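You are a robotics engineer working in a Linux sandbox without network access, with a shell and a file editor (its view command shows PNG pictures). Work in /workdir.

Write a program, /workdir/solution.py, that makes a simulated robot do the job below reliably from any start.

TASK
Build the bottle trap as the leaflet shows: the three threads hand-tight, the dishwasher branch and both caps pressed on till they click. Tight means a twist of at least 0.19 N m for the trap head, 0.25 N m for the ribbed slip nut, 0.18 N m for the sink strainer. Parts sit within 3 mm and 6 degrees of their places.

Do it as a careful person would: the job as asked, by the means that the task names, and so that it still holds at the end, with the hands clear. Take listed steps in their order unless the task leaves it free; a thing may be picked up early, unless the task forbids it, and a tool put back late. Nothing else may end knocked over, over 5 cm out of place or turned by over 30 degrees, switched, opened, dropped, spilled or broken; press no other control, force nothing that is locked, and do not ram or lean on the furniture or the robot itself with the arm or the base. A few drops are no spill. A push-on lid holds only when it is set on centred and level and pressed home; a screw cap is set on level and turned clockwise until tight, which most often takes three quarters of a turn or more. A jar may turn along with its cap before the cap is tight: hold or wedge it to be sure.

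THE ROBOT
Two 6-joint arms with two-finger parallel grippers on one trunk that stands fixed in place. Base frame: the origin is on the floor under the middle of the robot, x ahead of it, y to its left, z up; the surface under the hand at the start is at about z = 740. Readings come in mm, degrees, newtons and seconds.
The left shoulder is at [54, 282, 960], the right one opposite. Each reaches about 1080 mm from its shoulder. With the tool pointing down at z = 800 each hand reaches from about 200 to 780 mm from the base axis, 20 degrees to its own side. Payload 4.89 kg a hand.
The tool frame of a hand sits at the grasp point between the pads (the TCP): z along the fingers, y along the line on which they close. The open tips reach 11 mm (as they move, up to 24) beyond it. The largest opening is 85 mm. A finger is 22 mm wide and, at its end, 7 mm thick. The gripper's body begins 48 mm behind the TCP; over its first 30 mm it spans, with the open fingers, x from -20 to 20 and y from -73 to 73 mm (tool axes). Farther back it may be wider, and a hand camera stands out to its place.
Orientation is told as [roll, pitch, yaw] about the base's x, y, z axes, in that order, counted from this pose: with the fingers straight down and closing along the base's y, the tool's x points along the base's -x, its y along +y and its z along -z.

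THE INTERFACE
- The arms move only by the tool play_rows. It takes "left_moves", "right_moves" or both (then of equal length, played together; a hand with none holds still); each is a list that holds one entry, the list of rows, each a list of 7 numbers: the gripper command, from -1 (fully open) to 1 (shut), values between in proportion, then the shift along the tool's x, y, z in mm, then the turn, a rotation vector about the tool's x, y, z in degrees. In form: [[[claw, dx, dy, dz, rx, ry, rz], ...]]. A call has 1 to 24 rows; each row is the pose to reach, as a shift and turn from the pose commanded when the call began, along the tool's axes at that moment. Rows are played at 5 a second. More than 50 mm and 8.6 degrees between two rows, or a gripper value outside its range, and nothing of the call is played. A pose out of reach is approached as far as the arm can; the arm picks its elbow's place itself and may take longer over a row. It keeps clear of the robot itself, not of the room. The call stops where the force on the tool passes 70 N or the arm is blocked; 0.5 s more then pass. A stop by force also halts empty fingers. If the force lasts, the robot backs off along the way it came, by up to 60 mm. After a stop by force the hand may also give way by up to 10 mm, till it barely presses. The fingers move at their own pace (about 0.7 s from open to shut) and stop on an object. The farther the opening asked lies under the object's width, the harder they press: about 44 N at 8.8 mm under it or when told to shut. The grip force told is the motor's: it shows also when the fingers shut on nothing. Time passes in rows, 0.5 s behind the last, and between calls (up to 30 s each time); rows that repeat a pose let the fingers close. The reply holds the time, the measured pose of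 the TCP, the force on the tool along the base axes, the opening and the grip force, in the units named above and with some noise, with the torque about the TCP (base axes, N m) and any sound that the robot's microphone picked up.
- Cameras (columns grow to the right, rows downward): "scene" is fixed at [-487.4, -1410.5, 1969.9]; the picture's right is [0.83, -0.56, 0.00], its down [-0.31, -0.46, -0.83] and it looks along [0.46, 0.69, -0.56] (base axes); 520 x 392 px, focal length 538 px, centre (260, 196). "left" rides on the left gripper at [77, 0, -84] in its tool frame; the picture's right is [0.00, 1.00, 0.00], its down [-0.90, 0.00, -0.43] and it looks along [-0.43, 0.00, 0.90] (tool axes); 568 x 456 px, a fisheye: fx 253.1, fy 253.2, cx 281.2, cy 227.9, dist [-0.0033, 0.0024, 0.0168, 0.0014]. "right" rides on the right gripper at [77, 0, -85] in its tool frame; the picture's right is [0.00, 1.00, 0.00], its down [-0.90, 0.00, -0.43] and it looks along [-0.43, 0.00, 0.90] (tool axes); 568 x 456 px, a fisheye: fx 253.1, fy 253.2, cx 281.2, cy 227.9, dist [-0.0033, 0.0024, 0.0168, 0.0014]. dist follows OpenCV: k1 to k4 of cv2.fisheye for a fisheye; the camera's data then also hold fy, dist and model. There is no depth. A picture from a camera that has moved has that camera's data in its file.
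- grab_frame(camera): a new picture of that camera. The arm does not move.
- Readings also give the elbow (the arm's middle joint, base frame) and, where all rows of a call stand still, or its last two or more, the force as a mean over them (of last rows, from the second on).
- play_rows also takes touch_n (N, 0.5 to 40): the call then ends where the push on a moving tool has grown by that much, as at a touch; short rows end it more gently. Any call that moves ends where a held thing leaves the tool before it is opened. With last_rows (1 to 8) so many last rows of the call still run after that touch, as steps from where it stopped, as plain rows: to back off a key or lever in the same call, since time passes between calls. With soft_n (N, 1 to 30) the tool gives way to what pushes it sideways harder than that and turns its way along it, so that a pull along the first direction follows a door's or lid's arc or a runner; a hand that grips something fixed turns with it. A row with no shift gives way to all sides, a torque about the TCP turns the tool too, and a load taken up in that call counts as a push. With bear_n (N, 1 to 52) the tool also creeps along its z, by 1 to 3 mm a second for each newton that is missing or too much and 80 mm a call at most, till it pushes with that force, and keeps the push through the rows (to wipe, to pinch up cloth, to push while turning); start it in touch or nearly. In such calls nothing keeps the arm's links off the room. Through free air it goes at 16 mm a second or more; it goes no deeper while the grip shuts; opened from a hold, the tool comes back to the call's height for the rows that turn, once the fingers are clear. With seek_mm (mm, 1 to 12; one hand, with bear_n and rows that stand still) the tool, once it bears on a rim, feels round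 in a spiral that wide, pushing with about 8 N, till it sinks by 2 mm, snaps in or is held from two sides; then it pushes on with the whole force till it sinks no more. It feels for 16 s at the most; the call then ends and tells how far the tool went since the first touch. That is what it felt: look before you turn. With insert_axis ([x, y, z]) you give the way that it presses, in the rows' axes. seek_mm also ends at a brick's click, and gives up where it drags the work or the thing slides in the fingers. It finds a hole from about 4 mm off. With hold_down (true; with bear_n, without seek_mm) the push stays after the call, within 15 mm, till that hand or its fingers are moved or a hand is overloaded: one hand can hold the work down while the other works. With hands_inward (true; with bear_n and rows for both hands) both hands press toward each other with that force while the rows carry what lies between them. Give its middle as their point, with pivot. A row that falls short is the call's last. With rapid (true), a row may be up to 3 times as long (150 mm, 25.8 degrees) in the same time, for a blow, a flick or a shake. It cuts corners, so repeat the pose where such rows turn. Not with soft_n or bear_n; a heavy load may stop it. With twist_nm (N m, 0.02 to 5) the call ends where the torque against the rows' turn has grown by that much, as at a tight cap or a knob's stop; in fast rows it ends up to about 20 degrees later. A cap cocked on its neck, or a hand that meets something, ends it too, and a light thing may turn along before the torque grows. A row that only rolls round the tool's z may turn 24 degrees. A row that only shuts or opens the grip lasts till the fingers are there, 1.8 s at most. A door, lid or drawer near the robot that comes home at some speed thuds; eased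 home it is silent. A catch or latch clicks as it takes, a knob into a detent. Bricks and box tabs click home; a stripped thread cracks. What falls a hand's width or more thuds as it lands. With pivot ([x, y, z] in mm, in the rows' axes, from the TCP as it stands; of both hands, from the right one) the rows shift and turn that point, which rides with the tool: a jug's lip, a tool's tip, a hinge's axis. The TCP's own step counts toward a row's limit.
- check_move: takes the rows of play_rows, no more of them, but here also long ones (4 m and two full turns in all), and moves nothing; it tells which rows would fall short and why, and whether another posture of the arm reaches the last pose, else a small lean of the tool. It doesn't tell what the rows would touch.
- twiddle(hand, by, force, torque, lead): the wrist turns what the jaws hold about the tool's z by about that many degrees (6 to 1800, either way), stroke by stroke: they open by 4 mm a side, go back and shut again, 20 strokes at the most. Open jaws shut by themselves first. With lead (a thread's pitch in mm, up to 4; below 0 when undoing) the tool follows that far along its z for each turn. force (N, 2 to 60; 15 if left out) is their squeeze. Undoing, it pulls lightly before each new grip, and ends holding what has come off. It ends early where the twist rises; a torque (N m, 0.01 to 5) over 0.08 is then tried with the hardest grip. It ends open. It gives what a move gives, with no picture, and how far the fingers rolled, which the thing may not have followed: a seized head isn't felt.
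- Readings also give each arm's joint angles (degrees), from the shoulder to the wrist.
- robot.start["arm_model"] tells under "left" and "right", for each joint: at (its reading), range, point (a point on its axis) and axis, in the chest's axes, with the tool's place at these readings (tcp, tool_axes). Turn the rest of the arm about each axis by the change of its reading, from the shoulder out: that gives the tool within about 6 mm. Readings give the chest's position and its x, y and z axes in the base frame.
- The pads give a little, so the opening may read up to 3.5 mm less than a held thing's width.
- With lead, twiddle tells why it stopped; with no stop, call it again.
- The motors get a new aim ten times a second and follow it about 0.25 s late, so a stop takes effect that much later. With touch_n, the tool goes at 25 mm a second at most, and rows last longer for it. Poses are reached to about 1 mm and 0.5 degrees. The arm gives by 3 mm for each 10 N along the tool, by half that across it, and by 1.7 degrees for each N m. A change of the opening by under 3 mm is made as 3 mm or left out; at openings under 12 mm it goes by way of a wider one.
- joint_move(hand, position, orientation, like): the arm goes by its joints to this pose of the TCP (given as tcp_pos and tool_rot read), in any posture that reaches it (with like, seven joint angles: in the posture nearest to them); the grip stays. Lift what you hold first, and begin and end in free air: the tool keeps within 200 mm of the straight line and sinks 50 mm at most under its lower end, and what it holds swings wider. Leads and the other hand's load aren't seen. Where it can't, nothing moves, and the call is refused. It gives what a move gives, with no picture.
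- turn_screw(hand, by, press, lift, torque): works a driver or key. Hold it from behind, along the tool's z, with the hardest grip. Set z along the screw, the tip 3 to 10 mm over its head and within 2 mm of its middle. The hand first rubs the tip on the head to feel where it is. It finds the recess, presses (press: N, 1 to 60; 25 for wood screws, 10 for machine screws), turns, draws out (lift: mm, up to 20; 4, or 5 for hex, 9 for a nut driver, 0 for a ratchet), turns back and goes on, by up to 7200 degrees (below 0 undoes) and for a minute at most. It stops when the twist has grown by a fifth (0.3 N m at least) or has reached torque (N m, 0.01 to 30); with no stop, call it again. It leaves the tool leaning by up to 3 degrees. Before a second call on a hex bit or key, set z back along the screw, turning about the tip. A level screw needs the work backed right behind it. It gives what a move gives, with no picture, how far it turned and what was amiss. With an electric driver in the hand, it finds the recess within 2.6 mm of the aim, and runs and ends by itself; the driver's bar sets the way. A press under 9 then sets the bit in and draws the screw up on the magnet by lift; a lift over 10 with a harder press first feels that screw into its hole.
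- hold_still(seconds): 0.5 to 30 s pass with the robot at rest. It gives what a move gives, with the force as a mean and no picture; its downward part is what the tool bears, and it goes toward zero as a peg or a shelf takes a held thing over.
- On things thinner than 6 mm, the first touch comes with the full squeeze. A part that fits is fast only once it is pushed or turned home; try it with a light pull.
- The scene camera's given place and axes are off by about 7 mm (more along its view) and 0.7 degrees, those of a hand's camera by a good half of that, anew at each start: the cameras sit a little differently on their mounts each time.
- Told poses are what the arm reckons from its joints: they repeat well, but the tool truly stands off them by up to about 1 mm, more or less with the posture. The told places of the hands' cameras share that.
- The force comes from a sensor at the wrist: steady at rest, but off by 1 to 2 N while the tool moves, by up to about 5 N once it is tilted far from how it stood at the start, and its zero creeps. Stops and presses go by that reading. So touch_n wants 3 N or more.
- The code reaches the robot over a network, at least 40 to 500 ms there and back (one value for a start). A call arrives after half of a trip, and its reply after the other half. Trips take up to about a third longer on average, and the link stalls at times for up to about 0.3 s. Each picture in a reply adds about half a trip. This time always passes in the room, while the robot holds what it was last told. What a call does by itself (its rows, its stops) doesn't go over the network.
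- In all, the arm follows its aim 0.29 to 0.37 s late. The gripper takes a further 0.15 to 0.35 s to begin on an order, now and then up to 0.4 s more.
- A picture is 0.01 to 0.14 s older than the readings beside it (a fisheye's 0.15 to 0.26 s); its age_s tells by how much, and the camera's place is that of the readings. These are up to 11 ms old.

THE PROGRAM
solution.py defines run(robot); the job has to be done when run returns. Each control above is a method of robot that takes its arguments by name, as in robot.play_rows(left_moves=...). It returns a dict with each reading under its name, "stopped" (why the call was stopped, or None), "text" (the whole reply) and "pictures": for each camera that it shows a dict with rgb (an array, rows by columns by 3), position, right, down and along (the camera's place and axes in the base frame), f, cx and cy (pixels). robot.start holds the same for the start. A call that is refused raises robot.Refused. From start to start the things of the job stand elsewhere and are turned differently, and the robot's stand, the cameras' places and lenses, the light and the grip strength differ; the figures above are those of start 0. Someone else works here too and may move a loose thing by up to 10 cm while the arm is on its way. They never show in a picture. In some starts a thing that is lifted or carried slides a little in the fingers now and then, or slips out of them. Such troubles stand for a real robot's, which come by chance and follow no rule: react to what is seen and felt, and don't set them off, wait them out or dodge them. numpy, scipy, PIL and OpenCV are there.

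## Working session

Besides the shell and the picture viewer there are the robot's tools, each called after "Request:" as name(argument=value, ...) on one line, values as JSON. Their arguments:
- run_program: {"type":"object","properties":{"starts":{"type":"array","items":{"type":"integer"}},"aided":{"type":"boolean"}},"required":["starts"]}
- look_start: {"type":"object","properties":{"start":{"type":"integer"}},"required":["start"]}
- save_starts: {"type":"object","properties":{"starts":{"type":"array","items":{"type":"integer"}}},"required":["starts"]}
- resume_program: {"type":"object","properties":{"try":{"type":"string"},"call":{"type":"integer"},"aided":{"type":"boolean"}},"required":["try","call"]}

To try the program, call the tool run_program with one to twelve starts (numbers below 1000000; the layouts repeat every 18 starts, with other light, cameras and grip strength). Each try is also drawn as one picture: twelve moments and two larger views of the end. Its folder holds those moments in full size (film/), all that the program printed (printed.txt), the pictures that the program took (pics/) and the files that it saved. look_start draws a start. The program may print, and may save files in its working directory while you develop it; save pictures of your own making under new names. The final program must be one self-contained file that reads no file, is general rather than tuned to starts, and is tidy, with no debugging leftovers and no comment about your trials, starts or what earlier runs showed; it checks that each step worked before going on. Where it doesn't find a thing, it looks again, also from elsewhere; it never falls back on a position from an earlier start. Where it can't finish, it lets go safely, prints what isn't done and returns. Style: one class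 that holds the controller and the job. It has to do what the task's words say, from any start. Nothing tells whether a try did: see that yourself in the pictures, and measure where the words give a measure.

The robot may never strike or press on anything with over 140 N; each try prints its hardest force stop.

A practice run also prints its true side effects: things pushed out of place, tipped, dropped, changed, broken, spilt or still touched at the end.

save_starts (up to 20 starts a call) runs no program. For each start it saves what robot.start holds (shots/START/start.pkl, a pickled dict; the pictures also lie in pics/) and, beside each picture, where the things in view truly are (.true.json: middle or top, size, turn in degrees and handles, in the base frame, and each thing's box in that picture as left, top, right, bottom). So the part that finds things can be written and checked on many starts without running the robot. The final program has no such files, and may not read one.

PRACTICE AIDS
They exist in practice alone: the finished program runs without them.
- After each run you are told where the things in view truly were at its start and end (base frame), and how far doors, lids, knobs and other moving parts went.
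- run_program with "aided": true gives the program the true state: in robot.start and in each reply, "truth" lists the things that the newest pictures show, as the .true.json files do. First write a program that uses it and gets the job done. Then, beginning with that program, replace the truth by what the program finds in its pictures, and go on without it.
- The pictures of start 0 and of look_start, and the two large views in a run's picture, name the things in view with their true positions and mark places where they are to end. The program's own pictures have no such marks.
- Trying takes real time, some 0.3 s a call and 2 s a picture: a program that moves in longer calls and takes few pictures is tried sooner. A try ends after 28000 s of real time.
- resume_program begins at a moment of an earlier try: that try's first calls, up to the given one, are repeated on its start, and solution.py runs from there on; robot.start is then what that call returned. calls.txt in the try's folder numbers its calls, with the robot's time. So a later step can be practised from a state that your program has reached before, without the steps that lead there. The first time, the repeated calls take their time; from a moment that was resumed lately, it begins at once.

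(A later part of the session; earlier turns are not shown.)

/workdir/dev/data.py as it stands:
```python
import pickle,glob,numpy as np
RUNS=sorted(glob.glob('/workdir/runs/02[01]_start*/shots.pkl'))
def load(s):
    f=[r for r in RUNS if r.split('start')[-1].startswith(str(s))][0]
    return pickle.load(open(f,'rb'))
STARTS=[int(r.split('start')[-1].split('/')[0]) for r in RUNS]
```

```bash
cd /workdir && cat dev/src/8_mount.py dev/src/9_job.py
```

```text
    # ---------------------------------------------------------------- putting a part on

    def host(self, part):
        return self.parts.get(part.host[0], self.stand)

    def seat(self, part):
        """A part's pose when it is home: over its host as that was measured, or as it will stand."""
        host = self.host(part)
        p, R = (host.p, host.R) if host is self.stand or host.done else self.seat(host)
        p = p + R @ [part.host[1], 0, BOARD + part.heights[0] - p[2]]
        return at_height(p, BOARD + part.heights[2]), self.stand.R @ turn(UP, part.aim or 0)

    def mount_poses(self, hand, part, load):
        """Tool poses, beside and above the seat, from which to put on a part that is held so: the best first."""
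        seat, upright = self.seat(part)
        options = []
        for yaw in range(0, 360, 15) if part.aim is None else [part.lead]:
            R = turn(UP, yaw) @ upright @ load.R.T
            home, points = seat - R @ load.p, hand_points(part.grip[1] + 10) @ R.T
            above = home + (part.heights[0] - part.heights[2] + 16) * UP
            beside = above - 40 * unit(at_height(R[:, 0], 0))
            if self.reachable(hand, (home, R), (above + 4 * UP, R), (beside + 10 * UP, R)):
                room = self.clearance((points + home)[points[:, 2] > points[:, 2].min() + 15], part.name)
                roll = self.joints(hand, home, R)[5] * -SIDES[hand]
                options.append((min(room, 10) - abs(roll + 100 * (part.way == "screw")) / 60, beside, R))
        return [option[1:] for option in sorted(options, key=lambda option: -option[0])]

    def hover(self, part):
        hand = part.hand
        for p, R in self.mount_poses(hand, part, self.held[hand]):
            while self.clearance(self.body(hand) @ R.T + p) < 9:
                p = p + 3 * UP
            if self.route(hand, p, R):
                return self.travel(hand, p, R)
        raise RuntimeError("its seat is out of reach")

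    def line_up(self, part):
        """Measures the held part and its seat in one picture, which cancels the camera's own error. Returns the seat."""
        held, host, view = self.held[part.hand], self.host(part), self.snap(part.hand)
        p, R, give = view.tcp + view.R @ held.p, view.R @ held.R, 2 if part.rods[0, 5] > 100 else 0.01
        pose = self.fit(part, p, R, [view], [5, 1.5, 0.05, give, give, 2], shift=7, axes=view.R)
        askew = self.fit(part, p, R, [view], [5, 1.5, 0.5, 1, 8, 2], shift=7, axes=view.R)
        if askew.support > pose.support + 0.08 and angle(askew.R[:, 2], R[:, 2]) > 3:
            pose = askew
        if pose.support < 0.3 or part.ring and self.tint(part, pose, [view], ()) < 0:
            raise RuntimeError("it does not show in the hand as it was taken")
        held.p, held.R = (pose.p - view.tcp) @ view.R, view.R.T @ pose.R
        if angle(held.R[:, 2], -UP) > 3 or apart(held.p + held.R[:, 2] * part.grip[0], 0 * UP) > (2.6 if part.way == "screw" else 5):
            raise RuntimeError("it has slid in the fingers")
        others = self.things(host.name)[host is self.stand:] + [placed(part.rods, pose.p, pose.R)]
        for shift in (2, 8):
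            pose = self.fit(host, host.p, host.R, [view], [shift, shift, 0.05, 0.01, 0.01, 1], others, shift=shift)
            if pose.support > 0.5 - shift / 50:
                host.p, host.R = pose.p, pose.R
                return self.seat(part)[0]
        raise RuntimeError("its seat is not to be seen")

    def base_height(self, hand):
        """Of the held part's lower end over the board."""
        p, R = self.pose(hand)
        return (p + R @ self.held[hand].p)[2] - BOARD

    def lower(self, part, seat):
        """Lowers the part on to its seat by touch. Where it catches on a rim, it lifts it and tries a little aside."""
        hand, held = part.hand, self.held[part.hand]
        entry, bears, home = part.heights
        R = turn(UP, part.lead) @ self.seat(part)[1] @ held.R.T if part.aim is not None else \
            swing(self.aim[hand][1] @ held.R[:, 2], UP) @ self.aim[hand][1]
        last = home + 1.3 + max(0, tip(part.grip[1]) - held.p[2]) if part.way == "soft" else bears - 4
        heights = np.r_[np.arange(entry + 4, entry - 5, -2), np.arange(entry - 8, bears + 6, -5), np.arange(bears + 5, last, -2)]
        heights = np.r_[np.unique(heights[heights > last])[::-1], last, last]
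        origin = at_height(seat, BOARD) - R @ held.p
        self.go(hand, origin + max(entry + 16, self.base_height(hand)) * UP, R, step=15)
        part.on = True
        for nudge in NUDGES:
            self.go(hand, origin + nudge + (entry + 7) * UP, R, step=5)
            self.sounds = ""
            touched = self.follow(hand, [(origin + nudge + z * UP, R) for z in heights], touch_n=3.5)
            if not touched or self.base_height(hand) < bears + 3.5:
                return
            self.go(hand, at_height(self.aim[hand][0], origin[2] + entry + 7), step=10)
        raise RuntimeError("it does not go on to its seat")

    def lift_off(self, part):
        """Lifts the held part clear of the trap. If it sticks there, the hand lets go instead."""
        hand = part.hand
        rise = part.heights[0] + 18 - self.base_height(hand)
        if rise > 0 and self.shift(hand, rise * UP, step=4, touch_n=6):
            self.shift(hand, 0.3 * self.force(hand)[2] * UP)
            self.let_go(hand)
            raise RuntimeError("it sticks on the trap")
        part.on = False

    def push_home(self, hand, limit, depth):
        """Pushes down step by step till something clicks or the force reaches the limit, and tells whether either happened.
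        Gives up once the hand has sunk by depth."""
        floor, done = self.pose(hand)[0][2] - depth, False
        for _ in range(16):
            done = "snap" in self.sounds or self.force(hand)[2] > limit
            if done or self.pose(hand)[0][2] < floor:
                break
            self.shift(hand, -2 * UP)
        self.shift(hand, 0.3 * max(0, self.force(hand)[2]) * UP)
        return done

    def tamp(self, part, gap, yaw, limit):
        """Presses on the top of a part with the fingertips, this far apart. Tells whether it clicked or bore the force."""
        hand, top = part.hand, self.seat(part)[0] + (part.rods[:3, 5].max() + tip(gap)) * UP
        self.gap[hand], self.sounds = gap, ""
        self.travel(hand, top + 25 * UP, down(yaw))
        self.go(hand, top + 8 * UP, step=5, touch_n=5) or self.go(hand, top - 6 * UP, step=1.5, touch_n=4)
        home = self.pose(hand)[0][2] < top[2] + 4 and self.push_home(hand, limit, 6)
        self.go(hand, top + 25 * UP, step=10)
        return home

    def press(self, part):
        """Presses a cap or the branch home from above."""
        yaw = bearing(-self.mount_poses(part.hand, part, self.load(part, self.axial_grasp(part)))[0][1][:, 0])
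        part.fast = self.tamp(part, 0 if part.aim is None else 35, yaw, 45)

    def brace(self, hand):
        """Holds the branch against turning, from the side."""
        branch, (point, yaw, lean, opening, gap) = self.parts["dishwasher branch"], BRACES[hand]
        R = down(bearing(branch.R[:, 0]) + yaw, lean)
        p = branch.p + branch.R @ point - 10 * R[:, 2]
        self.gap[hand] = opening
        self.travel(hand, p - 120 * R[:, 2] + 30 * UP, R)
        self.go(hand, p - 50 * R[:, 2], step=20)
        if self.go(hand, p, step=5, touch_n=5):
            raise RuntimeError("the holding hand met something")
        self.grip(hand, gap)

    def screw(self, part):
        """Turns the part clockwise, stroke by stroke, till it seats, then slowly to the twist that makes it tight."""
        hand, helper = part.hand, part.name == "sink strainer" and OTHER[part.hand]
        start, width, turned = self.pose(hand)[0], part.grip[1], 0
        travel = self.base_height(hand) - part.heights[2]

        def regrip(roll):
            R = self.aim[hand][1]
            pose = start - min(turned / 180, travel) * UP, swing(R[:, 2], -UP) @ R
            self.grip(hand, width + 12)
            self.go(hand, *pose)
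            self.roll(hand, roll - self.wrist_roll(hand), 24)
            self.go(hand, pose[0])
            self.grip(hand, width - 10)

        def stroke(degrees, rate, push, twist):
            before = self.wrist_roll(hand)
            self.stay(hand, bear_n=push)
            stopped = self.roll(hand, min(degrees, ROLL_LIMIT - before), rate, bear_n=push, twist_nm=twist)
            return self.wrist_roll(hand) - before, bool(stopped and "torque" in stopped)

        if helper:
            self.brace(helper)
        part.threaded = True
        while not part.fast and turned < 1500:
            if self.wrist_roll(hand) > ROLL_LIMIT - 30:
                regrip(-ROLL_LIMIT)
            more, stiff = stroke(990 - turned, 8, 8, 0.15) if turned < 960 else stroke(90, 3, 10, 0.1)
            turned += max(more, 5)
            if stiff:
                regrip(min(self.wrist_roll(hand) - 1, 90))
                more, part.fast = stroke(36, 1, 13, part.twist)
                turned += max(more, 5)
        self.let_go(hand)
        if helper:
            self.let_go(helper, back=120)
            self.park(helper)

    def put_on(self, part):
        hand = part.hand
        self.hover(part)
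        self.lower(part, self.line_up(part))
        if part.way == "screw":
            return self.screw(part)
        if part.way == "press":
            self.push_home(hand, 30, 4)
        part.fast = part.way != "press" or "snap" in self.sounds
        self.let_go(hand, back=max(30, part.heights[0] - part.heights[2] - part.grip[0] + 20))
        if not part.fast:
            self.press(part)
        if part.name == "strainer gasket":
            for way in (0, 70):
                self.tamp(part, 36, bearing(self.host(part).R[:, 0]) - way, 0)

    # ---------------------------------------------------------------- the job

    def tint(self, part, pose, views, others):
        """How far the visible sides and rims of a part at this pose have its colour, from -1 to 1."""
        rods = placed(part.rods, pose.p, pose.R)
        walls = rods.copy()
        walls[:, 6] = (rods[:, 6] + np.where(rods[:, 7] > 0, rods[:, 7], 0.4 * rods[:, 6])) / 2
        points, shades = np.vstack([skin(rods), rims(walls).reshape(-1, 3)]), []
        for view in views:
            facing = hidden(points - unit(self.eye(view) - points) * 2.5, self.eye(view), rods)
            seen = points[self.visible(view, points, np.vstack([rods, *others])) & facing]
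            shades += list(self.sample(view, self.likeness(part, view), seen[None])[0]) if len(seen) else []
        return np.mean(shades) if shades else -1

    def inspect(self, part):
        """Looks for the part on the trap. Returns the pictures and whether it is home."""
        seat, R = self.seat(part)
        views = self.look_at(part.hand, seat + part.rods[:, 5].max() * UP, elevation=50, near=165)
        others, poses = self.things(part.name), []
        for rise in [0] if part.aim is not None and part.fast else np.arange(0, part.heights[0] - part.heights[2] + 9, 4):
            for yaw in [0] if part.aim is None else range(-9, 10, 3) if part.fast else range(0, 360, 8):
                pose = self.fit(part, seat + rise * UP, turn(UP, yaw) @ R, views, [3, 3, 2, 3, 3, 6], others, shift=3)
                pose.tint = self.tint(part, pose, views, others)
                pose.quality = pose.support + 0.5 * min(pose.tint, 0.3) + 0.15 * (rise == 0) + 0.06 * (abs(wrap(yaw)) < 10)
                poses.append(pose)
        best = max(poses, key=lambda pose: pose.quality)
        if not part.threaded and (best.support < 0.3 or best.tint < -0.2):
            part.on, part.fast, part.p = False, False, None
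            raise RuntimeError("it is not on the trap")
        part.p, part.R = best.p, best.R
        home = apart(best.p + best.R[:, 2] * part.grip[0], seat) < 4 and abs(best.p[2] - seat[2]) < 2.8 and tilt(best.R) < 5
        if home:
            level = self.fit(part, at_height(best.p, seat[2]), swing(best.R[:, 2], UP) @ best.R, views,
                             [3, 3, 0.1, 0.01, 0.01, 3], others, shift=1)
            part.p, part.R = level.p, level.R
        return views, part.fast if part.way in ("screw", "press") else home

    def recover(self, part):
        """After a mishap: the hands come away from the work, and a part still held is put down safely."""
        for hand in SIDES:
            self.aim[hand], held = self.pose(hand), self.held[hand]
            if held and not part.threaded and self.gripping(hand):
                if part.on:
                    self.lift_off(part)
                self.set_aside(hand)
            elif hand == part.hand or tilt(-self.aim[hand][1]) > 10:
                self.let_go(hand, back=45 if hand == part.hand else 120)
                if held and not part.threaded:
                    part.on = apart(part.p, self.seat(part)[0]) < 60
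                    part.p, part.R = (None, None) if part.on else (held.origin.p, held.origin.R)

    def persist(self, part, step, tries):
        """Tries a step with a part till it tells that it is done, recovering from each mishap. Returns whether it is."""
        mishap = False
        for _ in range(tries):
            try:
                if mishap:
                    self.recover(part)
                mishap = False
                if step(part):
                    return True
            except RuntimeError as trouble:
                print(f"The {part.name}: {trouble}.")
                mishap = True
        self.recover(part)
        return False

    def install(self, part):
        """One step of the leaflet, from wherever the part is. Returns whether it is seen to be done."""
        if not part.on:
            self.fetch(part)
            self.put_on(part)
        views, part.done = self.inspect(part)
        if not part.done:
            print(f"The {part.name} is not home yet.")
            self.take_again(part, views)
        return part.done

    def move_away(self, part):
        self.fetch(part)
        self.set_aside(part.hand)
        return True

    def take_again(self, part, views):
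        """Takes a part that sits on the trap but is not home, and finishes it or puts it on anew."""
        if part.way == "press" and part.p[2] < BOARD + part.heights[1] + 3 and tilt(part.R) < 6:
            return self.press(part)
        grasp = self.top_grasp(part)
        if not grasp:
            raise RuntimeError("there is no room to take it")
        self.take(part, grasp, views)
        if part.threaded:
            return self.screw(part)
        self.lift_off(part)
        self.put_on(part)

    def make_room(self):
        """Moves loose parts away from where the growing trap would be in the way of taking them."""
        order = list(self.parts.values())
        for i, part in enumerate(order):
            if part.p is None or part.done or part.ring or apart(part.p, self.stand.p) > 190:
                continue
            self.planned = [placed(earlier.rods, *self.seat(earlier)) for earlier in order[:i] if not earlier.done]
            swept = skin(placed(part.rods, part.p, part.R))
            in_the_way = ((apart(swept, self.stand.p) < 105) & (swept[:, 2] > BOARD + 70)).any()
            blocked = tilt(part.R) < 40 and not self.top_grasp(part, room=8)
            self.planned = []
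            if in_the_way or blocked:
                self.persist(part, self.move_away, 4)

    def build(self):
        try:
            self.survey()
            for part in self.parts.values():
                able = self.mount_poses(part.hand, part, self.load(part, self.axial_grasp(part)))
                part.fitter = part.hand if able else OTHER[part.hand]
            for part in self.parts.values():
                if part.name == "trap head":
                    self.make_room()
                if not self.persist(part, self.install, 10):
                    raise RuntimeError(f"the {part.name} would not go on")
        except (RuntimeError, LookupError, self.robot.Refused) as trouble:
            print(f"Stopped: {trouble}.")
        for hand in SIDES:
            try:
                if self.held[hand]:
                    self.set_aside(hand)
                if self.stand.p is not None:
                    self.park(hand)
            except RuntimeError as trouble:
                print(f"The {hand} hand stays where it is: {trouble}.")
        left = [name for name, part in self.parts.items() if not part.done]
        print("Not done: " + ", ".join(left) + "." if left else "The bottle trap is built.")


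def run(robot):
    TrapBuilder(robot).build()
```

```bash
cd /workdir && cat dev/src/7_grasp.py dev/src/5_room.py
```

```text
    # ---------------------------------------------------------------- taking and putting down

    def serves(self, hand, part, place):
        """Whether a hand can look at a part at this place, take it and lift it clear."""
        return self.reachable(hand, (at_height(place, 960 + 0.6 * part.rods[:, 5].max()), down(0)))

    def grasp_room(self, part, grasp, p, R):
        """The room round the open hand, on its way in to this grasp of a part at this pose."""
        q, Q = p + R @ grasp.p, R @ grasp.R
        points = hand_points(grasp.opening) @ Q.T + q
        if not self.reachable(part.hand, (q, Q), (q - 45 * Q[:, 2], Q)):
            return -1
        return min(self.clearance(points - back * Q[:, 2], part.name, floor=6) for back in (0, 22, 45))

    @staticmethod
    def axial_grasp(part):
        return Record(p=(part.grip[0] + tip(part.grip[1])) * UP, R=down(0))

    def top_grasp(self, part, room=3):
        """The best grasp along the part's axis with so much room, as a tool pose in the part's frame; None if there is none."""
        tips, width, squeeze = part.grip
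        tips = tips if self.on_peg(part, part.p) and tilt(part.R) < 6 else max(tips, 1.5)
        present, grasps = bearing(-self.aim[part.hand][1][:, 0]), []
        for yaw in range(0, 360, 15):
            for spare in (14, 8):
                grasp = Record(p=(tips + tip(width)) * UP, R=down(yaw), width=width, squeeze=squeeze, opening=width + spare)
                grasp.room = min(self.grasp_room(part, grasp, part.p, part.R), 20)
                if grasp.room < room or distance(hand_points(grasp.opening) @ grasp.R.T + grasp.p, part.rods).min() < 2:
                    continue
                grasp.merit = min(grasp.room, 12) + 0.2 * grasp.room + 0.4 * spare
                if part.aim is None:
                    grasp.merit -= 0.01 * abs(wrap(bearing(part.R @ heading(yaw)) - present))
                else:       # with its side pipe away from the camera, the part does not hide its seat
                    grasp.merit += 4 * heading(yaw)[0] - 30 * (not self.mount_poses(part.fitter, part, self.load(part, grasp)))
                grasps.append(grasp)
        return next((grasp for grasp in sorted(grasps, key=lambda g: -g.merit)
                     if self.route(part.hand, *self.approach(part, grasp))), None)

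    def side_grasps(self, part):
        """Grasps across the part's axis with level jaws, the best for each slant of the tool to that axis."""
        heights = np.arange(0.5, part.rods[:, 5].max())
        main = part.rods[~part.rods[:, [0, 1, 3, 4]].any(1)]
        radius = np.where((heights[:, None] > main[:, 2]) & (heights[:, None] < main[:, 5]), main[:, 6], 0).max(1)
        level = np.cross(part.R[:, 2], UP)
        for across in (level, -level) if np.linalg.norm(level) > 0.1 else map(heading, range(0, 360, 45)):
            frame = turn(UP, bearing(across @ part.R) - 90)
            for slant in range(-150, 151, 10):
                R, found = frame @ down(0, slant), []
                for station in heights[-1] - np.array([0, 3, 7, 12, 18, 40]) if (part.R @ R)[2, 2] < -0.4 else ():
                    for depth in (2, 5, 9, 14):
                        x, _, z = ((heights - station)[:, None] * R[2]).T
                        under = radius * (abs(x) < 11) * (z < depth - 1) * (z > depth - 34)
                        width, line = 2 * under.max(), (under > under.max() - 0.5).sum()
                        if width == 0 or line < 8:
                            continue
                        grasp = Record(p=station * UP + (depth - tip(width)) * R[:, 2], R=R, width=width, opening=width + 12,
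                                       squeeze=min(part.grip[2] + 1, 10))
                        if min(distance(hand_points(gap) @ R.T + grasp.p - back * R[:, 2], part.rods).min() - spare for gap, back, spare
                               in ((width, 0, -0.6), (grasp.opening, 0, 3), (grasp.opening, 20, 3))) > 0:
                            grasp.room = self.grasp_room(part, grasp, part.p, part.R)
                            grasp.merit = min(grasp.room, 12) + 0.4 * min(line, 20) + 0.3 * depth - 0.1 * abs(abs(slant) - 50)
                            found += [grasp] * bool(grasp.room > 6)
                yield from sorted(found, key=lambda g: -g.merit)[:2]

    @staticmethod
    def load(part, grasp):
        """A part as it will sit in the hand: its pose in the tool frame, and where it came from."""
        return Record(part=part, grasp=grasp, p=-grasp.R.T @ grasp.p, R=grasp.R.T, origin=Record(p=part.p, R=part.R))

    @staticmethod
    def approach(part, grasp, back=45):
        return part.p + part.R @ (grasp.p - back * grasp.R[:, 2]), part.R @ grasp.R

    def free_spots(self, part, near):
        """Places on the board, clear of the trap, with room to spare and near this point: the best few."""
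        spots = [self.stand.p + self.stand.R @ [x, y, 0] for x in range(-165, 70, 15) for y in range(-315, 316, 15)
                 if np.hypot(x, y) > 150 and not (abs(x) < 90 and -190 < y < 0)]
        spots = [spot for spot in spots if all(self.serves(hand, part, spot) for hand in {part.hand, part.fitter})]
        rods = np.vstack([*self.things(part.name), self.pegs()])
        room = np.minimum(distance(np.array(spots) + 10 * UP, rods), self.stand.p[0] + 105 - np.array(spots)[:, 0])
        best = []
        for i in np.argsort(0.08 * apart(np.array(spots), near) - np.minimum(room, 95)):
            if len(best) < 5 and all(apart(spots[i], other) > 50 for other in best):
                best.append(spots[i])
        return best

    def resting_place(self, load, start, lean=0):
        """Where and how turned to put down a load that is carried from start, with its axis leaning so; None if nowhere.
        A part that is laid on its side is best taken again if its top points to the robot."""
        part, places = load.part, []
        grasp, outside = Record(p=-load.R.T @ load.p, R=load.R.T, opening=load.grasp.opening), skin(part.rods)
        jaws = grasp.R[:, 1]
        for rank, spot in enumerate(self.free_spots(part, load.origin.p)):
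            for yaw in range(0, 360, 30):
                R = turn(UP, yaw) @ turn(jaws, lean * np.sign(np.cross(grasp.R[:, 2], jaws) @ UP + 1e-9))
                points = outside @ R.T
                p = spot - at_height(R @ middle(part.rods[:1]), points[:, 2].min())
                room = min(self.grasp_room(part, grasp, p, R), 14)
                around = room > 6 and self.clearance((points + p)[points[:, 2] + p[2] > BOARD + 6], part.name, floor=99)
                if around > 12:
                    merit = room - 2 * rank + min(around, 40) / 4 - 5 * (lean > 45) * (1 + R[0, 2])
                    places.append(Record(p=p, R=R, merit=merit - 0.01 * np.linalg.norm(rotvec(start[1].T @ R @ grasp.R))))
            if len(places) > 5 and max(place.merit for place in places) > 20 - 2 * rank:
                break
        return next((place for place in sorted(places, key=lambda place: -place.merit)[:8]
                     if self.route(part.hand, place.p + place.R @ grasp.p + 40 * UP, place.R @ grasp.R, start, load)), None)

    def take(self, part, grasp, views):
        """Looks once more from just above the part, then goes down by touch and grips it."""
        hand = part.hand
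        self.gap[hand] = min(grasp.opening, 85)
        self.travel(hand, *self.approach(part, grasp))
        view, others, give = self.snap(hand), self.things(part.name), 1 if tilt(part.R) > 1 else 0.01
        check = self.fit(part, part.p, part.R, [view], [6, 6, 0.1, give, give, 3], others, shift=5)
        if check.support < 0.3 or apart(self.approach(check, grasp, 0)[0], self.approach(part, grasp, 0)[0]) > 3.5:
            raise RuntimeError("it is no longer where it was")
        self.review([view], part.p, part.name)
        if self.grasp_room(part, grasp, part.p, part.R) < 2:
            raise RuntimeError("something has come in the way")
        pose = self.fit(part, part.p, part.R, views + [view], [3, 3, 0.1, give, give, 2], others, shift=1)
        part.p, part.R = pose.p, pose.R
        self.go(hand, *self.approach(part, grasp, 25))
        if self.go(hand, *self.approach(part, grasp, 0), step=5, touch_n=5):
            raise RuntimeError("the fingers met something on the way to it")
        self.close_on(part, grasp)
        self.held[hand], part.p = self.load(part, grasp), None

    def pick(self, part, grasp, views):
        self.take(part, grasp, views)
        self.shift(part.hand, 14 * UP, step=4)
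        if not self.gripping(part.hand):
            raise RuntimeError("it did not come up with the hand")
        self.shift(part.hand, 30 * UP, step=15)

    def pinch(self, hand):
        """The grip force, as a mean of several readings."""
        readings = []
        for _ in range(4):
            self.stay(hand, rows=1)
            readings.append(self.now[hand + "_finger_force"])
            if readings[0] > 1.3:
                break
        return np.mean(readings)

    def gripping(self, hand):
        if self.held[hand].part.way == "soft":
            return self.pinch(hand) > 0.17
        return self.now[hand + "_finger_gap"] > self.gap[hand] + 1.5

    def close_on(self, part, grasp):
        """Shuts the jaws on a part. A rubber ring is pinched just so far that it holds, yet stays round and free of its peg."""
        hand, ask = part.hand, grasp.width - grasp.squeeze
        if part.way != "soft":
            if abs(self.grip(hand, ask) - grasp.width) < 3.5 and self.now[hand + "_finger_force"] > 5:
                return
        for _ in range(16 * (part.way == "soft")):
            self.grip(hand, ask)
            force = self.pinch(hand)
            if 0.22 < force < 0.7:
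                return
            ask += 0.33 * ((force > 1.2) - (force < 0.5) * 1)
            self.grip(hand, grasp.width + 5)
        raise RuntimeError("the jaws did not get hold of it")

    def let_go(self, hand, back=45):
        """Opens the jaws a little and draws the hand back along its axis."""
        held, (p, R) = self.held[hand], self.pose(hand)
        if held:
            held.part.p, held.part.R, self.held[hand] = p + R @ held.p, R @ held.R, None
        self.aim[hand] = p, self.aim[hand][1]
        self.grip(hand, held.grasp.opening if held else self.now[hand + "_finger_gap"] + 10)
        self.shift(hand, -10 * R[:, 2], step=5)
        self.shift(hand, (10 - back) * R[:, 2], step=20)

    def put_down(self, hand, place):
        """Lowers what the hand holds to a resting place till it touches, and lets go."""
        held = self.held[hand]
        R = place.R @ held.R.T
        p = place.p - R @ held.p
        self.travel(hand, p + 40 * UP, R)
        self.go(hand, p + 8 * UP, step=15, touch_n=5) or self.go(hand, p - 6 * UP, step=1.5, touch_n=3)
        self.let_go(hand)

    def stand_up(self, part, views):
        """Turns a part upright by taking it at a slant and putting it down at another. One that is upside down, or
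        that can't be taken at such a slant where it lies, is first laid on its side on a free spot."""
        grasps, plans = sorted(self.side_grasps(part), key=lambda g: -g.merit), []
        for lean in (90,) if tilt(part.R) > 135 else (0, 10, tilt(part.R)):
            for grasp in grasps:
                if len(plans) < 3 and abs(angle(grasp.R[:, 2], -UP) - lean) < min(55 + 0.6 * part.rods[:, 5].max(), 92):
                    p, R = self.approach(part, grasp, 0)
                    place = self.resting_place(self.load(part, grasp), (p + 44 * UP, R), lean)
                    if place and self.route(part.hand, *self.approach(part, grasp)):
                        plans.append((grasp, place))
            if plans:
                grasp, place = max(plans, key=lambda plan: plan[0].merit + plan[1].merit)
                self.pick(part, grasp, views)
                return self.put_down(part.hand, place)
        raise RuntimeError("there is no room to take it")

    def fetch(self, part):
        """Gets a part into the hand that is to fit it, held along its axis; by way of the other hand if need be."""
        for _ in range(6):
            views = self.locate(part)
            grasp = tilt(part.R) < 40 and self.top_grasp(part)
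            if not grasp:
                self.stand_up(part, views)
                continue
            self.pick(part, grasp, views)
            if part.hand == part.fitter:
                return
            self.set_aside(part.hand)
        raise RuntimeError("it does not stay upright")

    def set_aside(self, hand):
        """Puts what the hand holds upright on a free spot of the board, or else back where it was."""
        self.put_down(hand, self.resting_place(self.held[hand], self.aim[hand]) or self.held[hand].origin)

    # ---------------------------------------------------------------- keeping clear

    def level(self, points):
        """The height of the stand's plate, the board or the table under these points."""
        x, y, _ = ((points - self.stand.p) @ self.stand.R).T
        return np.where((abs(x - 55) < 255) & (abs(y) < 350), BOARD, TABLE) + 12 * ((abs(x) < 55) & (abs(y) < 70))

    def on_peg(self, part, p):
        """Whether a part at this place is a ring on one of the pegs."""
        return part.ring and distance(at_height(p, BOARD + 4)[None], self.pegs())[0] < -2

    def pegs(self):
        return placed(np.array(PEGS, float), self.stand.p, self.stand.R)

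    def things(self, *but):
        """The rods of the stand's bowl and of each part whose place is known, but those named."""
        return [placed(np.array(BOWL, float), self.stand.p, self.stand.R)] + \
               [placed(part.rods, part.p, part.R) for part in self.parts.values() if part.p is not None and part.name not in but]

    def clearance(self, points, *but, floor=4):
        """From the nearest of these points to anything in the room but the parts named.
        The board and the table count as floor mm farther, since their heights are well known."""
        rods = np.vstack([*self.things(*but), *self.planned, self.pegs()])
        x, y, z = ((points - self.stand.p) @ self.stand.R).T
        leaflet = np.maximum.reduce([0.807 * (105 - x) + 0.59 * z, abs(y) - 213, z - 267])
        plate = np.maximum.reduce([abs(x) - 55, abs(y) - 70, z - 12 + min(floor, 6)])
        board = np.maximum.reduce([abs(x - 55) - 255, abs(y) - 350, z + floor])
        return min(distance(points, rods).min(), leaflet.min(), plate.min(), board.min(), z.min() + BOARD - TABLE + floor)

    def body(self, hand, load=None):
        """Points on the hand and on what it holds, in the tool frame."""
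        held, points = load or self.held[hand], hand_points(self.now[hand + "_finger_gap"])
        return np.vstack([points, skin(placed(held.part.rods, held.p, held.R))]) if held else points

    def ascent(self, hand, p, R, z):
        """The stops on the way up from a pose to a height: straight up as far as the arm reaches, then toward its foot."""
        top = at_height(p, max(p[2], z))
        if z <= p[2] or self.joints(hand, top + 3 * UP, R) is not None:
            return [(top, R)]
        bend = [at_height(p, h) for h in np.arange(p[2], z, 8) if self.joints(hand, at_height(p, h + 6), R) is not None]
        return [(bend[-1] if bend else p, R), (self.within_reach(hand, top, R), R)]

    def route(self, hand, p, R, start=None, load=None):
        """A free way to a pose, as lists of poses: straight if it is near, else up, across and down. None if there is none.
        To plan ahead, give the pose to start from and what the hand will hold then."""
        body, start, tall = self.body(hand, load), start or self.aim[hand], self.parts["dip tube"]

        def clear(poses, margin):
            return all(self.clearance(body @ Q.T + q, load and load.part.name) > margin for q, Q in poses)

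        direct = self.path(hand, start, (p, R), step=22)
        if direct and apart(p, start[0]) < 130 and clear(direct, 12):
            return [direct]
        ways = [(850, 25), (850, 8)]
        if not tall.on and (tall.p is None or min(apart(q, tall.p) for q in np.linspace(start[0], p)) < 230):
            ways.insert(0, (935, 25))       # high enough wherever the standing tube may have been moved
        for height, margin in ways:
            for lift in range(0, 200, 20):
                up, back = (self.ascent(hand, q, Q, height + lift - (body @ Q[2]).min()) for q, Q in (start, (p, R)))
                stops = list(zip([start] + up + back[::-1], up + back[::-1] + [(p, R)]))
                legs = [self.path(hand, *ends, step=22 if ends is stops[-1] else 40) for ends in stops]
                if None in legs:
                    break
                if all(clear(self.path(hand, *ends, step=20) or leg, margin) for ends, leg in zip(stops[1:-1], legs[1:])):
                    return legs if clear(legs[-1], 3) else None
        return None

    def travel(self, hand, p, R):
        legs = self.route(hand, p, R)
        if legs is None:
            raise RuntimeError("no free way to a place")
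        self.follow(hand, sum(legs, []) + [(p, R)])

    def park(self, hand):
        p = np.array([430, 430 * SIDES[hand], 1080.0])
        if apart(self.aim[hand][0], p) > 10:
            self.travel(hand, p, down(0))

    def outlook(self, hand, point, yaw, elevation, near):
        """A free pose from which the camera looks at a point along the heading yaw, from this high up and, if it can, near."""
        R = down(yaw, max(0, 55 - elevation))
        sight = heading(yaw) * np.cos(np.radians(elevation)) - UP * np.sin(np.radians(elevation))
        body = self.body(hand) @ R.T
        for reach in range(near, near + 150, 20):
            p = point - reach * sight - R @ CAMERA
            if self.reachable(hand, (p, R)) and min(self.clearance(body + p + z * UP) for z in (0, 40, 80)) > 14:
                return p, R
        return None

    def look_at(self, hand, point, elevation=60, near=160, count=2):
        """Pictures of a point from as different sides as can be had."""
        poses = {yaw: self.outlook(hand, point, yaw, elevation, near) for yaw in range(-180, 180, 30)}
        poses, used, views = {yaw: pose for yaw, pose in poses.items() if pose}, [], []
        while poses and len(views) < count:
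            present = bearing(-self.aim[hand][1][:, 0])
            yaw = min(poses, key=lambda y: poses[y][0][2] + 0.2 * abs(wrap(y - present))
                      + sum(max(0, 120 - abs(wrap(y - other))) for other in used))
            pose = poses.pop(yaw)
            if self.route(hand, *pose):
                self.travel(hand, *pose)
                used.append(yaw)
                views.append(self.snap(hand))
        if not views:
            raise RuntimeError("no place to look from")
        return views
```

```bash
cd /workdir && cat dev/src/6_find.py dev/src/2_parts.py; cat dev/off.py
```

```text
    # ---------------------------------------------------------------- finding things

    def plate_places(self, view):
        """Where this picture shows something like the stand's grey plate with the blue collar, the likeliest first."""
        grid = np.dstack(np.broadcast_arrays(np.arange(380, 1000, 4.0)[:, None], np.arange(-400, 500, 4.0), BOARD + 12))
        grey, blue = (self.sample(view, self.likeness(Record(colour=c), view) * view.free, grid) for c in ("pale", "blue"))
        body = np.pad(np.ones((27, 35), np.float32), 4)
        score = cv2.filter2D(np.maximum(grey, blue), -1, body / body.sum() - (1 - body) / (1 - body).sum())
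        score += 0.3 * cv2.dilate(blue, np.ones((15, 15)))
        peaks = (score == maximum_filter(score, 25)) & (score > 0.6)
        return [at_height(p, BOARD) for p in grid[peaks][np.argsort(-score[peaks])[:2]]]

    def calibrate(self, hand, place):
        """Looks at the stand from five poses and fits the stand's pose together with the camera's place on the hand."""
        self.go(hand, self.within_reach(hand, at_height(place, 1020)), down(0))
        self.shift(hand, -40 * UP)
        views = []
        for roll in (-120, 120, 0):
            self.roll(hand, roll - self.wrist_roll(hand), 20)
            views.append(self.snap(hand))
        places = [p for view in views for p in self.plate_places(view) if apart(p, place) < 40]
        if len(places) < 2:
            return None
        place = np.mean(places, 0)
        self.wood[hand] = np.median([view.wood for view in views], 0)
        views += self.sweep(hand, place, (110,))
        self.mount[hand] = np.zeros(6)
        for shift in (14, 4):
            pose = self.fit(self.stand, place, np.eye(3), views, [9, 9, 0.3, 0.01, 0.01, 3], shift=shift, mount=hand)
            place = pose.p
        if pose.support < 0.4:
            return None
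        self.stand.p, self.stand.R = pose.p, pose.R
        return views

    def within_reach(self, hand, p, R=down(0)):
        """The nearest place to p, toward the arm's foot, that the hand reaches when it is turned so."""
        while not self.reachable(hand, (p + 15 * UP, R)) and apart(p, self.arms[hand].base) > 600:
            p = p + 10 * unit(at_height(self.arms[hand].base - p, 0))
        return p

    def sweep(self, hand, place, offsets, ahead=-5):
        """Pictures from above, this far to the hand's own side of the stand."""
        views = []
        for offset in offsets:
            p = self.within_reach(hand, at_height(place + [ahead, SIDES[hand] * offset, 0], 1010))
            if self.stand.p is None:
                self.go(hand, p, down(0))
            else:
                self.travel(hand, p, down(0))
            views.append(self.snap(hand))
        return views

    def find_stand(self, hand):
        for x, y in ((620, 60), (680, -60), (560, 200), (520, -40)):
            self.go(hand, self.within_reach(hand, np.array([x, y, 1050.0])), down(0))
            for place in self.plate_places(self.snap(hand)):
                views = self.calibrate(hand, place)
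                if views:
                    return views
        raise RuntimeError("the stand is not to be seen")

    def survey(self):
        """Finds the stand, corrects both cameras and notes where the parts lie."""
        views = []
        for hand in SIDES:
            self.go(hand, np.array([430, 430 * SIDES[hand], 1080.0]), down(0))
        for hand in ("right", "left"):
            views += self.find_stand(hand)[2:] + self.sweep(hand, self.stand.p, (270, 420))
            self.park(hand)
        self.spot(views)

    def spot(self, views):
        """Looks in these pictures for every loose part whose place is not known."""
        for part in (self.parts[name] for name in SEARCH_ORDER):
            found = self.detect(part, views, self.things()) if part.p is None else []
            if found and found[0].quality > 0.95 and found[0].score > 0.15:
                part.p, part.R = found[0].p, found[0].R

    def search(self, attempt):
        """Surveys the table anew for missing parts, from other places at each attempt."""
        ahead, nudge = ((-40, 0), (20, 70), (-90, 35))[attempt % 3]
        views = []
        for hand in SIDES:
            self.park(OTHER[hand])
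            views += self.sweep(hand, self.stand.p, np.array([70, 230, 390]) + nudge, ahead)
        self.spot(views)

    def locate(self, part):
        """Measures a loose part's pose from close by, with a hand that can take it there: if possible the one that is to
        fit it. Looks for it again if it is not where it was."""
        for attempt in range(6):
            if part.p is None:
                self.search(attempt)
                continue
            part.hand = part.fitter if self.serves(part.fitter, part, part.p) else OTHER[part.fitter]
            self.park(OTHER[part.hand])
            centre = part.p + part.R @ middle(part.rods)
            views = self.look_at(part.hand, centre, near=150 + int(0.4 * abs(part.rods[:, :6]).max()))
            self.review(views, centre, part.name)
            found = self.detect(part, views, self.things(part.name), near=centre)
            if not found or found[0].quality < 0.95 or found[0].score < 0.15:
                part.p = None
                continue
            part.p, part.R = found[0].p, found[0].R
            if apart(part.p + part.R @ middle(part.rods), centre) < 25:
                self.settle(part, views)
                return views
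        raise LookupError(f"the {part.name} is not to be found")

    def review(self, views, centre, but):
        """Checks that the loose parts round a place are still where they were."""
        for part in self.parts.values():
            if part.p is None or part.on or part.name == but or apart(part.p, centre) > 220:
                continue
            others = self.things(part.name)
            if self.fit(part, part.p, part.R, views, [2, 2, 1, 2, 2, 2], others, shift=2).support < 0.35:
                found = self.detect(part, views, others, near=part.p)
                if found and found[0].quality > 1.2:
                    part.p, part.R = found[0].p, found[0].R

    def settle(self, part, views):
        """Refines a part's pose: whether it stands level or leans on something, and which way round it is."""
        others, mid = self.things(part.name), middle(part.rods)
        best = self.propped(part, self.fit(part, part.p, part.R, views, [5, 5, 3, 2, 2, 5], others, shift=2), views, others)
        part.p, part.R = best.p, best.R
        if part.mouth and not self.faces_right_way(part, views):
            part.p, part.R = part.p + part.R[:, 2] * part.rods[:, 5].max(), part.R @ turn(AHEAD, 180)
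        if tilt(part.R) < 6:
            ground = self.level(part.p) + 8 * self.on_peg(part, part.p)
            R = swing(part.R[:, 2], UP) @ part.R
            p = part.p + part.R @ mid - R @ mid
            pose = self.fit(part, at_height(p, ground) if abs(p[2] - ground) < 4 else p, R, views,
                            [3, 3, 0.3, 0.01, 0.01, 3], others, shift=1)
            part.p, part.R = pose.p, pose.R

    def faces_right_way(self, part, views):
        """Whether the open end of a cup or cap is where its pose says. A closed end is evenly shaded."""
        ends = [(part.p, -part.R[:, 2]), (part.p + part.R[:, 2] * part.rods[:, 5].max(), part.R[:, 2])]
        rough = []
        for end, normal in ends:
            pose = abs(normal[2]) < 0.5 and self.outlook(part.hand, end, bearing(-normal), 40, 150)
            if pose and self.route(part.hand, *pose):
                self.travel(part.hand, *pose)
                views.append(self.snap(part.hand))
            disc = np.array([[r * heading(w) for w in range(0, 360, 15)] for r in np.linspace(2, part.rods[0, 7] + 0.5, 8)])
            plane, spreads = np.c_[np.ones(disc.size // 3), disc.reshape(-1, 3)[:, :2]], []
            for view in views:
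                if normal @ unit(self.eye(view) - end) > 0.6:
                    shade = self.sample(view, view.hues[..., 0].copy(), disc @ part.R.T + end).ravel()
                    spreads.append((shade - plane @ np.linalg.lstsq(plane, shade, rcond=None)[0]).std())
            rough.append(min(spreads, default=0.1))
        return (rough[0] > rough[1]) == (part.mouth == "down")

# Colours as ranges of log brightness, red over green and blue over both, all relative to the wooden board.
COLOURS = {
    "pale": [(-9, 9), (-0.27, 0.12), (0.055, 0.6)],
    "grey": [(-9, 0.15), (-0.27, 0.12), (0.06, 0.6)],
    "dark": [(-9, 0), (-0.27, 0.17), (0.06, 0.7)],
    "black": [(-9, -0.65), (-0.2, 0.3), (-0.2, 9)],
    "green": [(-9, 9), (-9, -0.22), (-9, 0.4)],
    "yellow": [(-9, 9), (-9, 0.25), (-9, -0.35)],
    "red": [(-9, 9), (0.35, 9), (-0.55, 9)],
    "blue": [(-9, 9), (-9, 9), (0.45, 9)],
}

# The fixture, from the foot of the stand: its bowl, the edges of its plate, the pegs for the rings, the leaflet.
BOWL = [post(32, 12, 32), post(25, 32, 78, 21.5)]
PLATE = [(-55, -70, 12), (55, -70, 12), (55, 70, 12), (-55, 70, 12)]
PEGS = [post(17, 0, 12, x=x, y=y) for x, y in ((-140, 250), (-150, -140), (-50, -300))] + \
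       [post(13, 0, 31, x=x, y=y) for x, y in ((-50, -210), (50, -300))]
LEAFLET = [(105, -213, 0), (105, 213, 0), (302, 213, 267), (302, -213, 267)]
OFF_TABLE = [(-215, -900, -12), (-215, 900, -12), (-700, 900, -12), (-700, -900, -12)]

# The parts in the leaflet's order.
#   rests    (tilt, roll) in which it may lie, besides upright;  mouth: its open end, if the other is closed
#   grip     height of the fingertips on it when it is taken from above, its width there, and the squeeze under that
#   host     the part that shows where its seat is, and the seat's distance from the host's axis
#   heights  of its lower end over the board: where it first can touch the trap, where it bears, where it is home
#   way      how it is put on;  aim: the direction of its side pipe, from the stand's;  lead: how much farther
#            anticlockwise that is set, since tightening turns it on;  twist: the torque to tighten it with, in N m
LYING, LEANING = [(90, 0)], [(28, 0)]
PARTS = {
    "catch cup": dict(
        hand="left", colour="green", rods=[post(20.8, 0, 66, 17.6)], rests=LYING, mouth="up",
        grip=(58, 41.6, 3.5), host=("stand", 0), heights=(78, 22, 22), way="set"),
    "bowl seal": dict(
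        hand="left", colour="black", rods=[post(24.9, 0, 6.2, 21.4)], rests=LEANING,
        grip=(-5, 49.8, 0.8), host=("stand", 0), heights=(88, 78, 78), way="soft"),
    "trap head": dict(
        hand="left", colour="pale", rests=[(96, 83), (96, -83), (113, 87), (113, -87)],
        rods=[post(29, 0, 24, 25.4), post(25.4, 24, 58), post(20.4, 58, 74, 16.4), pipe(14, 20, 92, 41, 11),
              post(11.7, 50, 70, 8.3, x=64)],
        grip=(60, 40.8, 10), host=("stand", 0), heights=(88, 74, 68), way="screw", aim=-90, twist=0.36),
    "vent float": dict(
        hand="left", colour="yellow", rods=[post(7.4, 1.3, 22.7), post(6.2, 0, 24)], rests=LYING,
        grip=(17, 14.8, 8), host=("trap head", 64), heights=(138, 123, 123), way="set"),
    "vent cap": dict(
        hand="left", colour="grey", rods=[post(15.3, 0, 23.9, 12.6), post(13.4, 23.9, 26)], rests=LYING, mouth="down",
        grip=(13, 30.8, 10), host=("trap head", 64), heights=(147, 129.7, 128), way="press"),
    "dip tube": dict(
        hand="right", colour="pale", rods=[post(16, 0, 165, 13)], rests=LYING,
        grip=(145, 32, 8), host=("trap head", 0), heights=(142, 25, 25), way="set"),
    "slip washer": dict(
        hand="right", colour="red", rods=[post(20.2, 0, 8, 16.3)], rests=LEANING,
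        grip=(-1, 40.4, 4), host=("dip tube", 0), heights=(190, 142, 142), way="set"),
    "ribbed slip nut": dict(
        hand="right", colour="pale", rods=[post(24.3, 0, 22, 16.3)], rests=LYING,
        grip=(4, 48.6, 10), host=("dip tube", 0), heights=(190, 139, 133), way="screw", twist=0.34),
    "dishwasher branch": dict(
        hand="right", colour="pale", rests=[(86, 100), (86, -100)],
        rods=[post(20, 0, 40.5), post(23.9, 40.5, 44.3), post(16.5, 44.3, 47.3, 14), pipe(8.5, 18, 56, 30),
              post(8.5, 30, 54, 5.8, x=56)],
        grip=(39.5, 47.8, 10), host=("dip tube", 0), heights=(190, 173.2, 172), way="press", aim=90, lead=2.5),
    "spigot cap": dict(
        hand="right", colour="dark", rods=[post(11.9, 0, 18.3, 9.3), post(11.3, 18.3, 20)], rests=LYING, mouth="down",
        grip=(9, 24.8, 10), host=("dishwasher branch", 56), heights=(226, 212, 210), way="press"),
    "strainer gasket": dict(
        hand="right", colour="blue", rods=[post(23.9, 0, 7, 17.6)], rests=LEANING,
        grip=(-3, 47.8, 0.8), host=("dishwasher branch", 0), heights=(219, 216, 216), way="soft"),
    "sink strainer": dict(
        hand="right", colour="pale", rests=[(77, 0), (180, 0)],
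        rods=[post(13.5, 0, 16), post(24, 16, 19, 10.5), post(24, 19, 38, 22.8), post(28.9, 38, 40, 22.8)],
        grip=(31, 57.8, 10), host=("dishwasher branch", 0), heights=(223, 213, 207), way="screw", twist=0.27),
    "strainer insert": dict(
        hand="right", colour="pale", rods=[post(20.4, 0, 13.5, 19), post(3, 2, 27), post(8, 27, 36.5)], rests=[(115, 0)],
        grip=(27.5, 16, 8), host=("sink strainer", 0), heights=(247, 226, 226), way="set"),
}

# How each hand holds the branch against turning while the other screws the strainer in: the point between its pads,
# its heading from the branch's side pipe and its lean, and its opening on the way in and on the branch.
BRACES = {"left": ((56, 0, 32), 180, 62, 50, 23), "right": ((0, 0, 17), -20, 75, 60, 36)}

# Where to try, one after the other, when a part catches on the rim of its seat.
NUDGES = [0 * UP] + [1.2 * heading(way) for way in (0, 180, 90, 270)] + [2.1 * heading(way) for way in (45, 225, 135, 315)] + \
         [3.2 * heading(way) for way in range(0, 360, 60)]

# The most distinct things are looked for first, so that they are not taken for others.
SEARCH_ORDER = ["catch cup", "bowl seal", "vent float", "slip washer", "strainer gasket", "trap head", "dishwasher branch",
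                "sink strainer", "ribbed slip nut", "dip tube", "strainer insert", "vent cap", "spigot cap"]


"""offline harness"""
import sys; sys.path.insert(0,'/workdir/dev')
import pickle,time,cv2,numpy as np
from sol import *
from data import load,STARTS
from viz import sheet,label
from scipy.spatial.transform import Rotation
def fresh(layout=0):
    return TrapBuilder(Record(start=pickle.load(open(f'/workdir/shots/{layout}/start.pkl','rb'))))
def mkview(c,p):
    h=p['hand']; c.now=dict(c.now); c.now[h+'_tcp_pos']=p['tcp']; c.now[h+'_tool_rot']=Rotation.from_matrix(p['R']@down(0)).as_euler('xyz',degrees=True); c.now[h+'_finger_gap']=p['gap']
    v=c.view(h,p); v.rgb=p['rgb']; v.tag=p.get('tag'); v.T=p.get('T'); return v
def centre(part,p,R):
    q=rims(part.rods).reshape(-1,3); return p+R@(q.max(0)+q.min(0))/2
def draw(c,v,items,half=70,n=300,at=None,others=()):
    rods=[placed(a.rods,p,R) for a,p,R in items]
    q=c.project(v,np.array(at if at is not None else middle(rods[0])))
    k=n/(2*half); M=np.array([[k,0,n/2-k*q[0]],[0,k,n/2-k*q[1]]])
    im=cv2.warpAffine(v.rgb[...,::-1],M,(n,n),flags=cv2.INTER_CUBIC).copy()
    for i,r in enumerate(rods):
        m=c.edges(v,r,list(others)+rods[:i]+rods[i+1:],1,0)
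        if m:
            for q,w in zip(c.project(v,m.points),m.support):
                q=(q*k+M[:,2]); cv2.circle(im,(int(round(q[0])),int(round(q[1]))),1,(0,255,0) if w>.4 else (0,0,255),-1)
    return im
import glob
def pics(run):
    f=open(glob.glob(f'/workdir/runs/{run}*/pics.pkl')[0],'rb'); out=[]
    while True:
        try: out.append(pickle.load(f))
        except Exception: return out
def restore(p):
    c=fresh(); st=pickle.loads(pickle.dumps(p['state']))
    for n,o in st['parts'].items():
        for k,v in vars(c.parts[n]).items():
            if k in PARTS[n] and k!='hand' or not hasattr(o,k): setattr(o,k,v)
    vars(c).update(st); return c,mkview(c,p)
```

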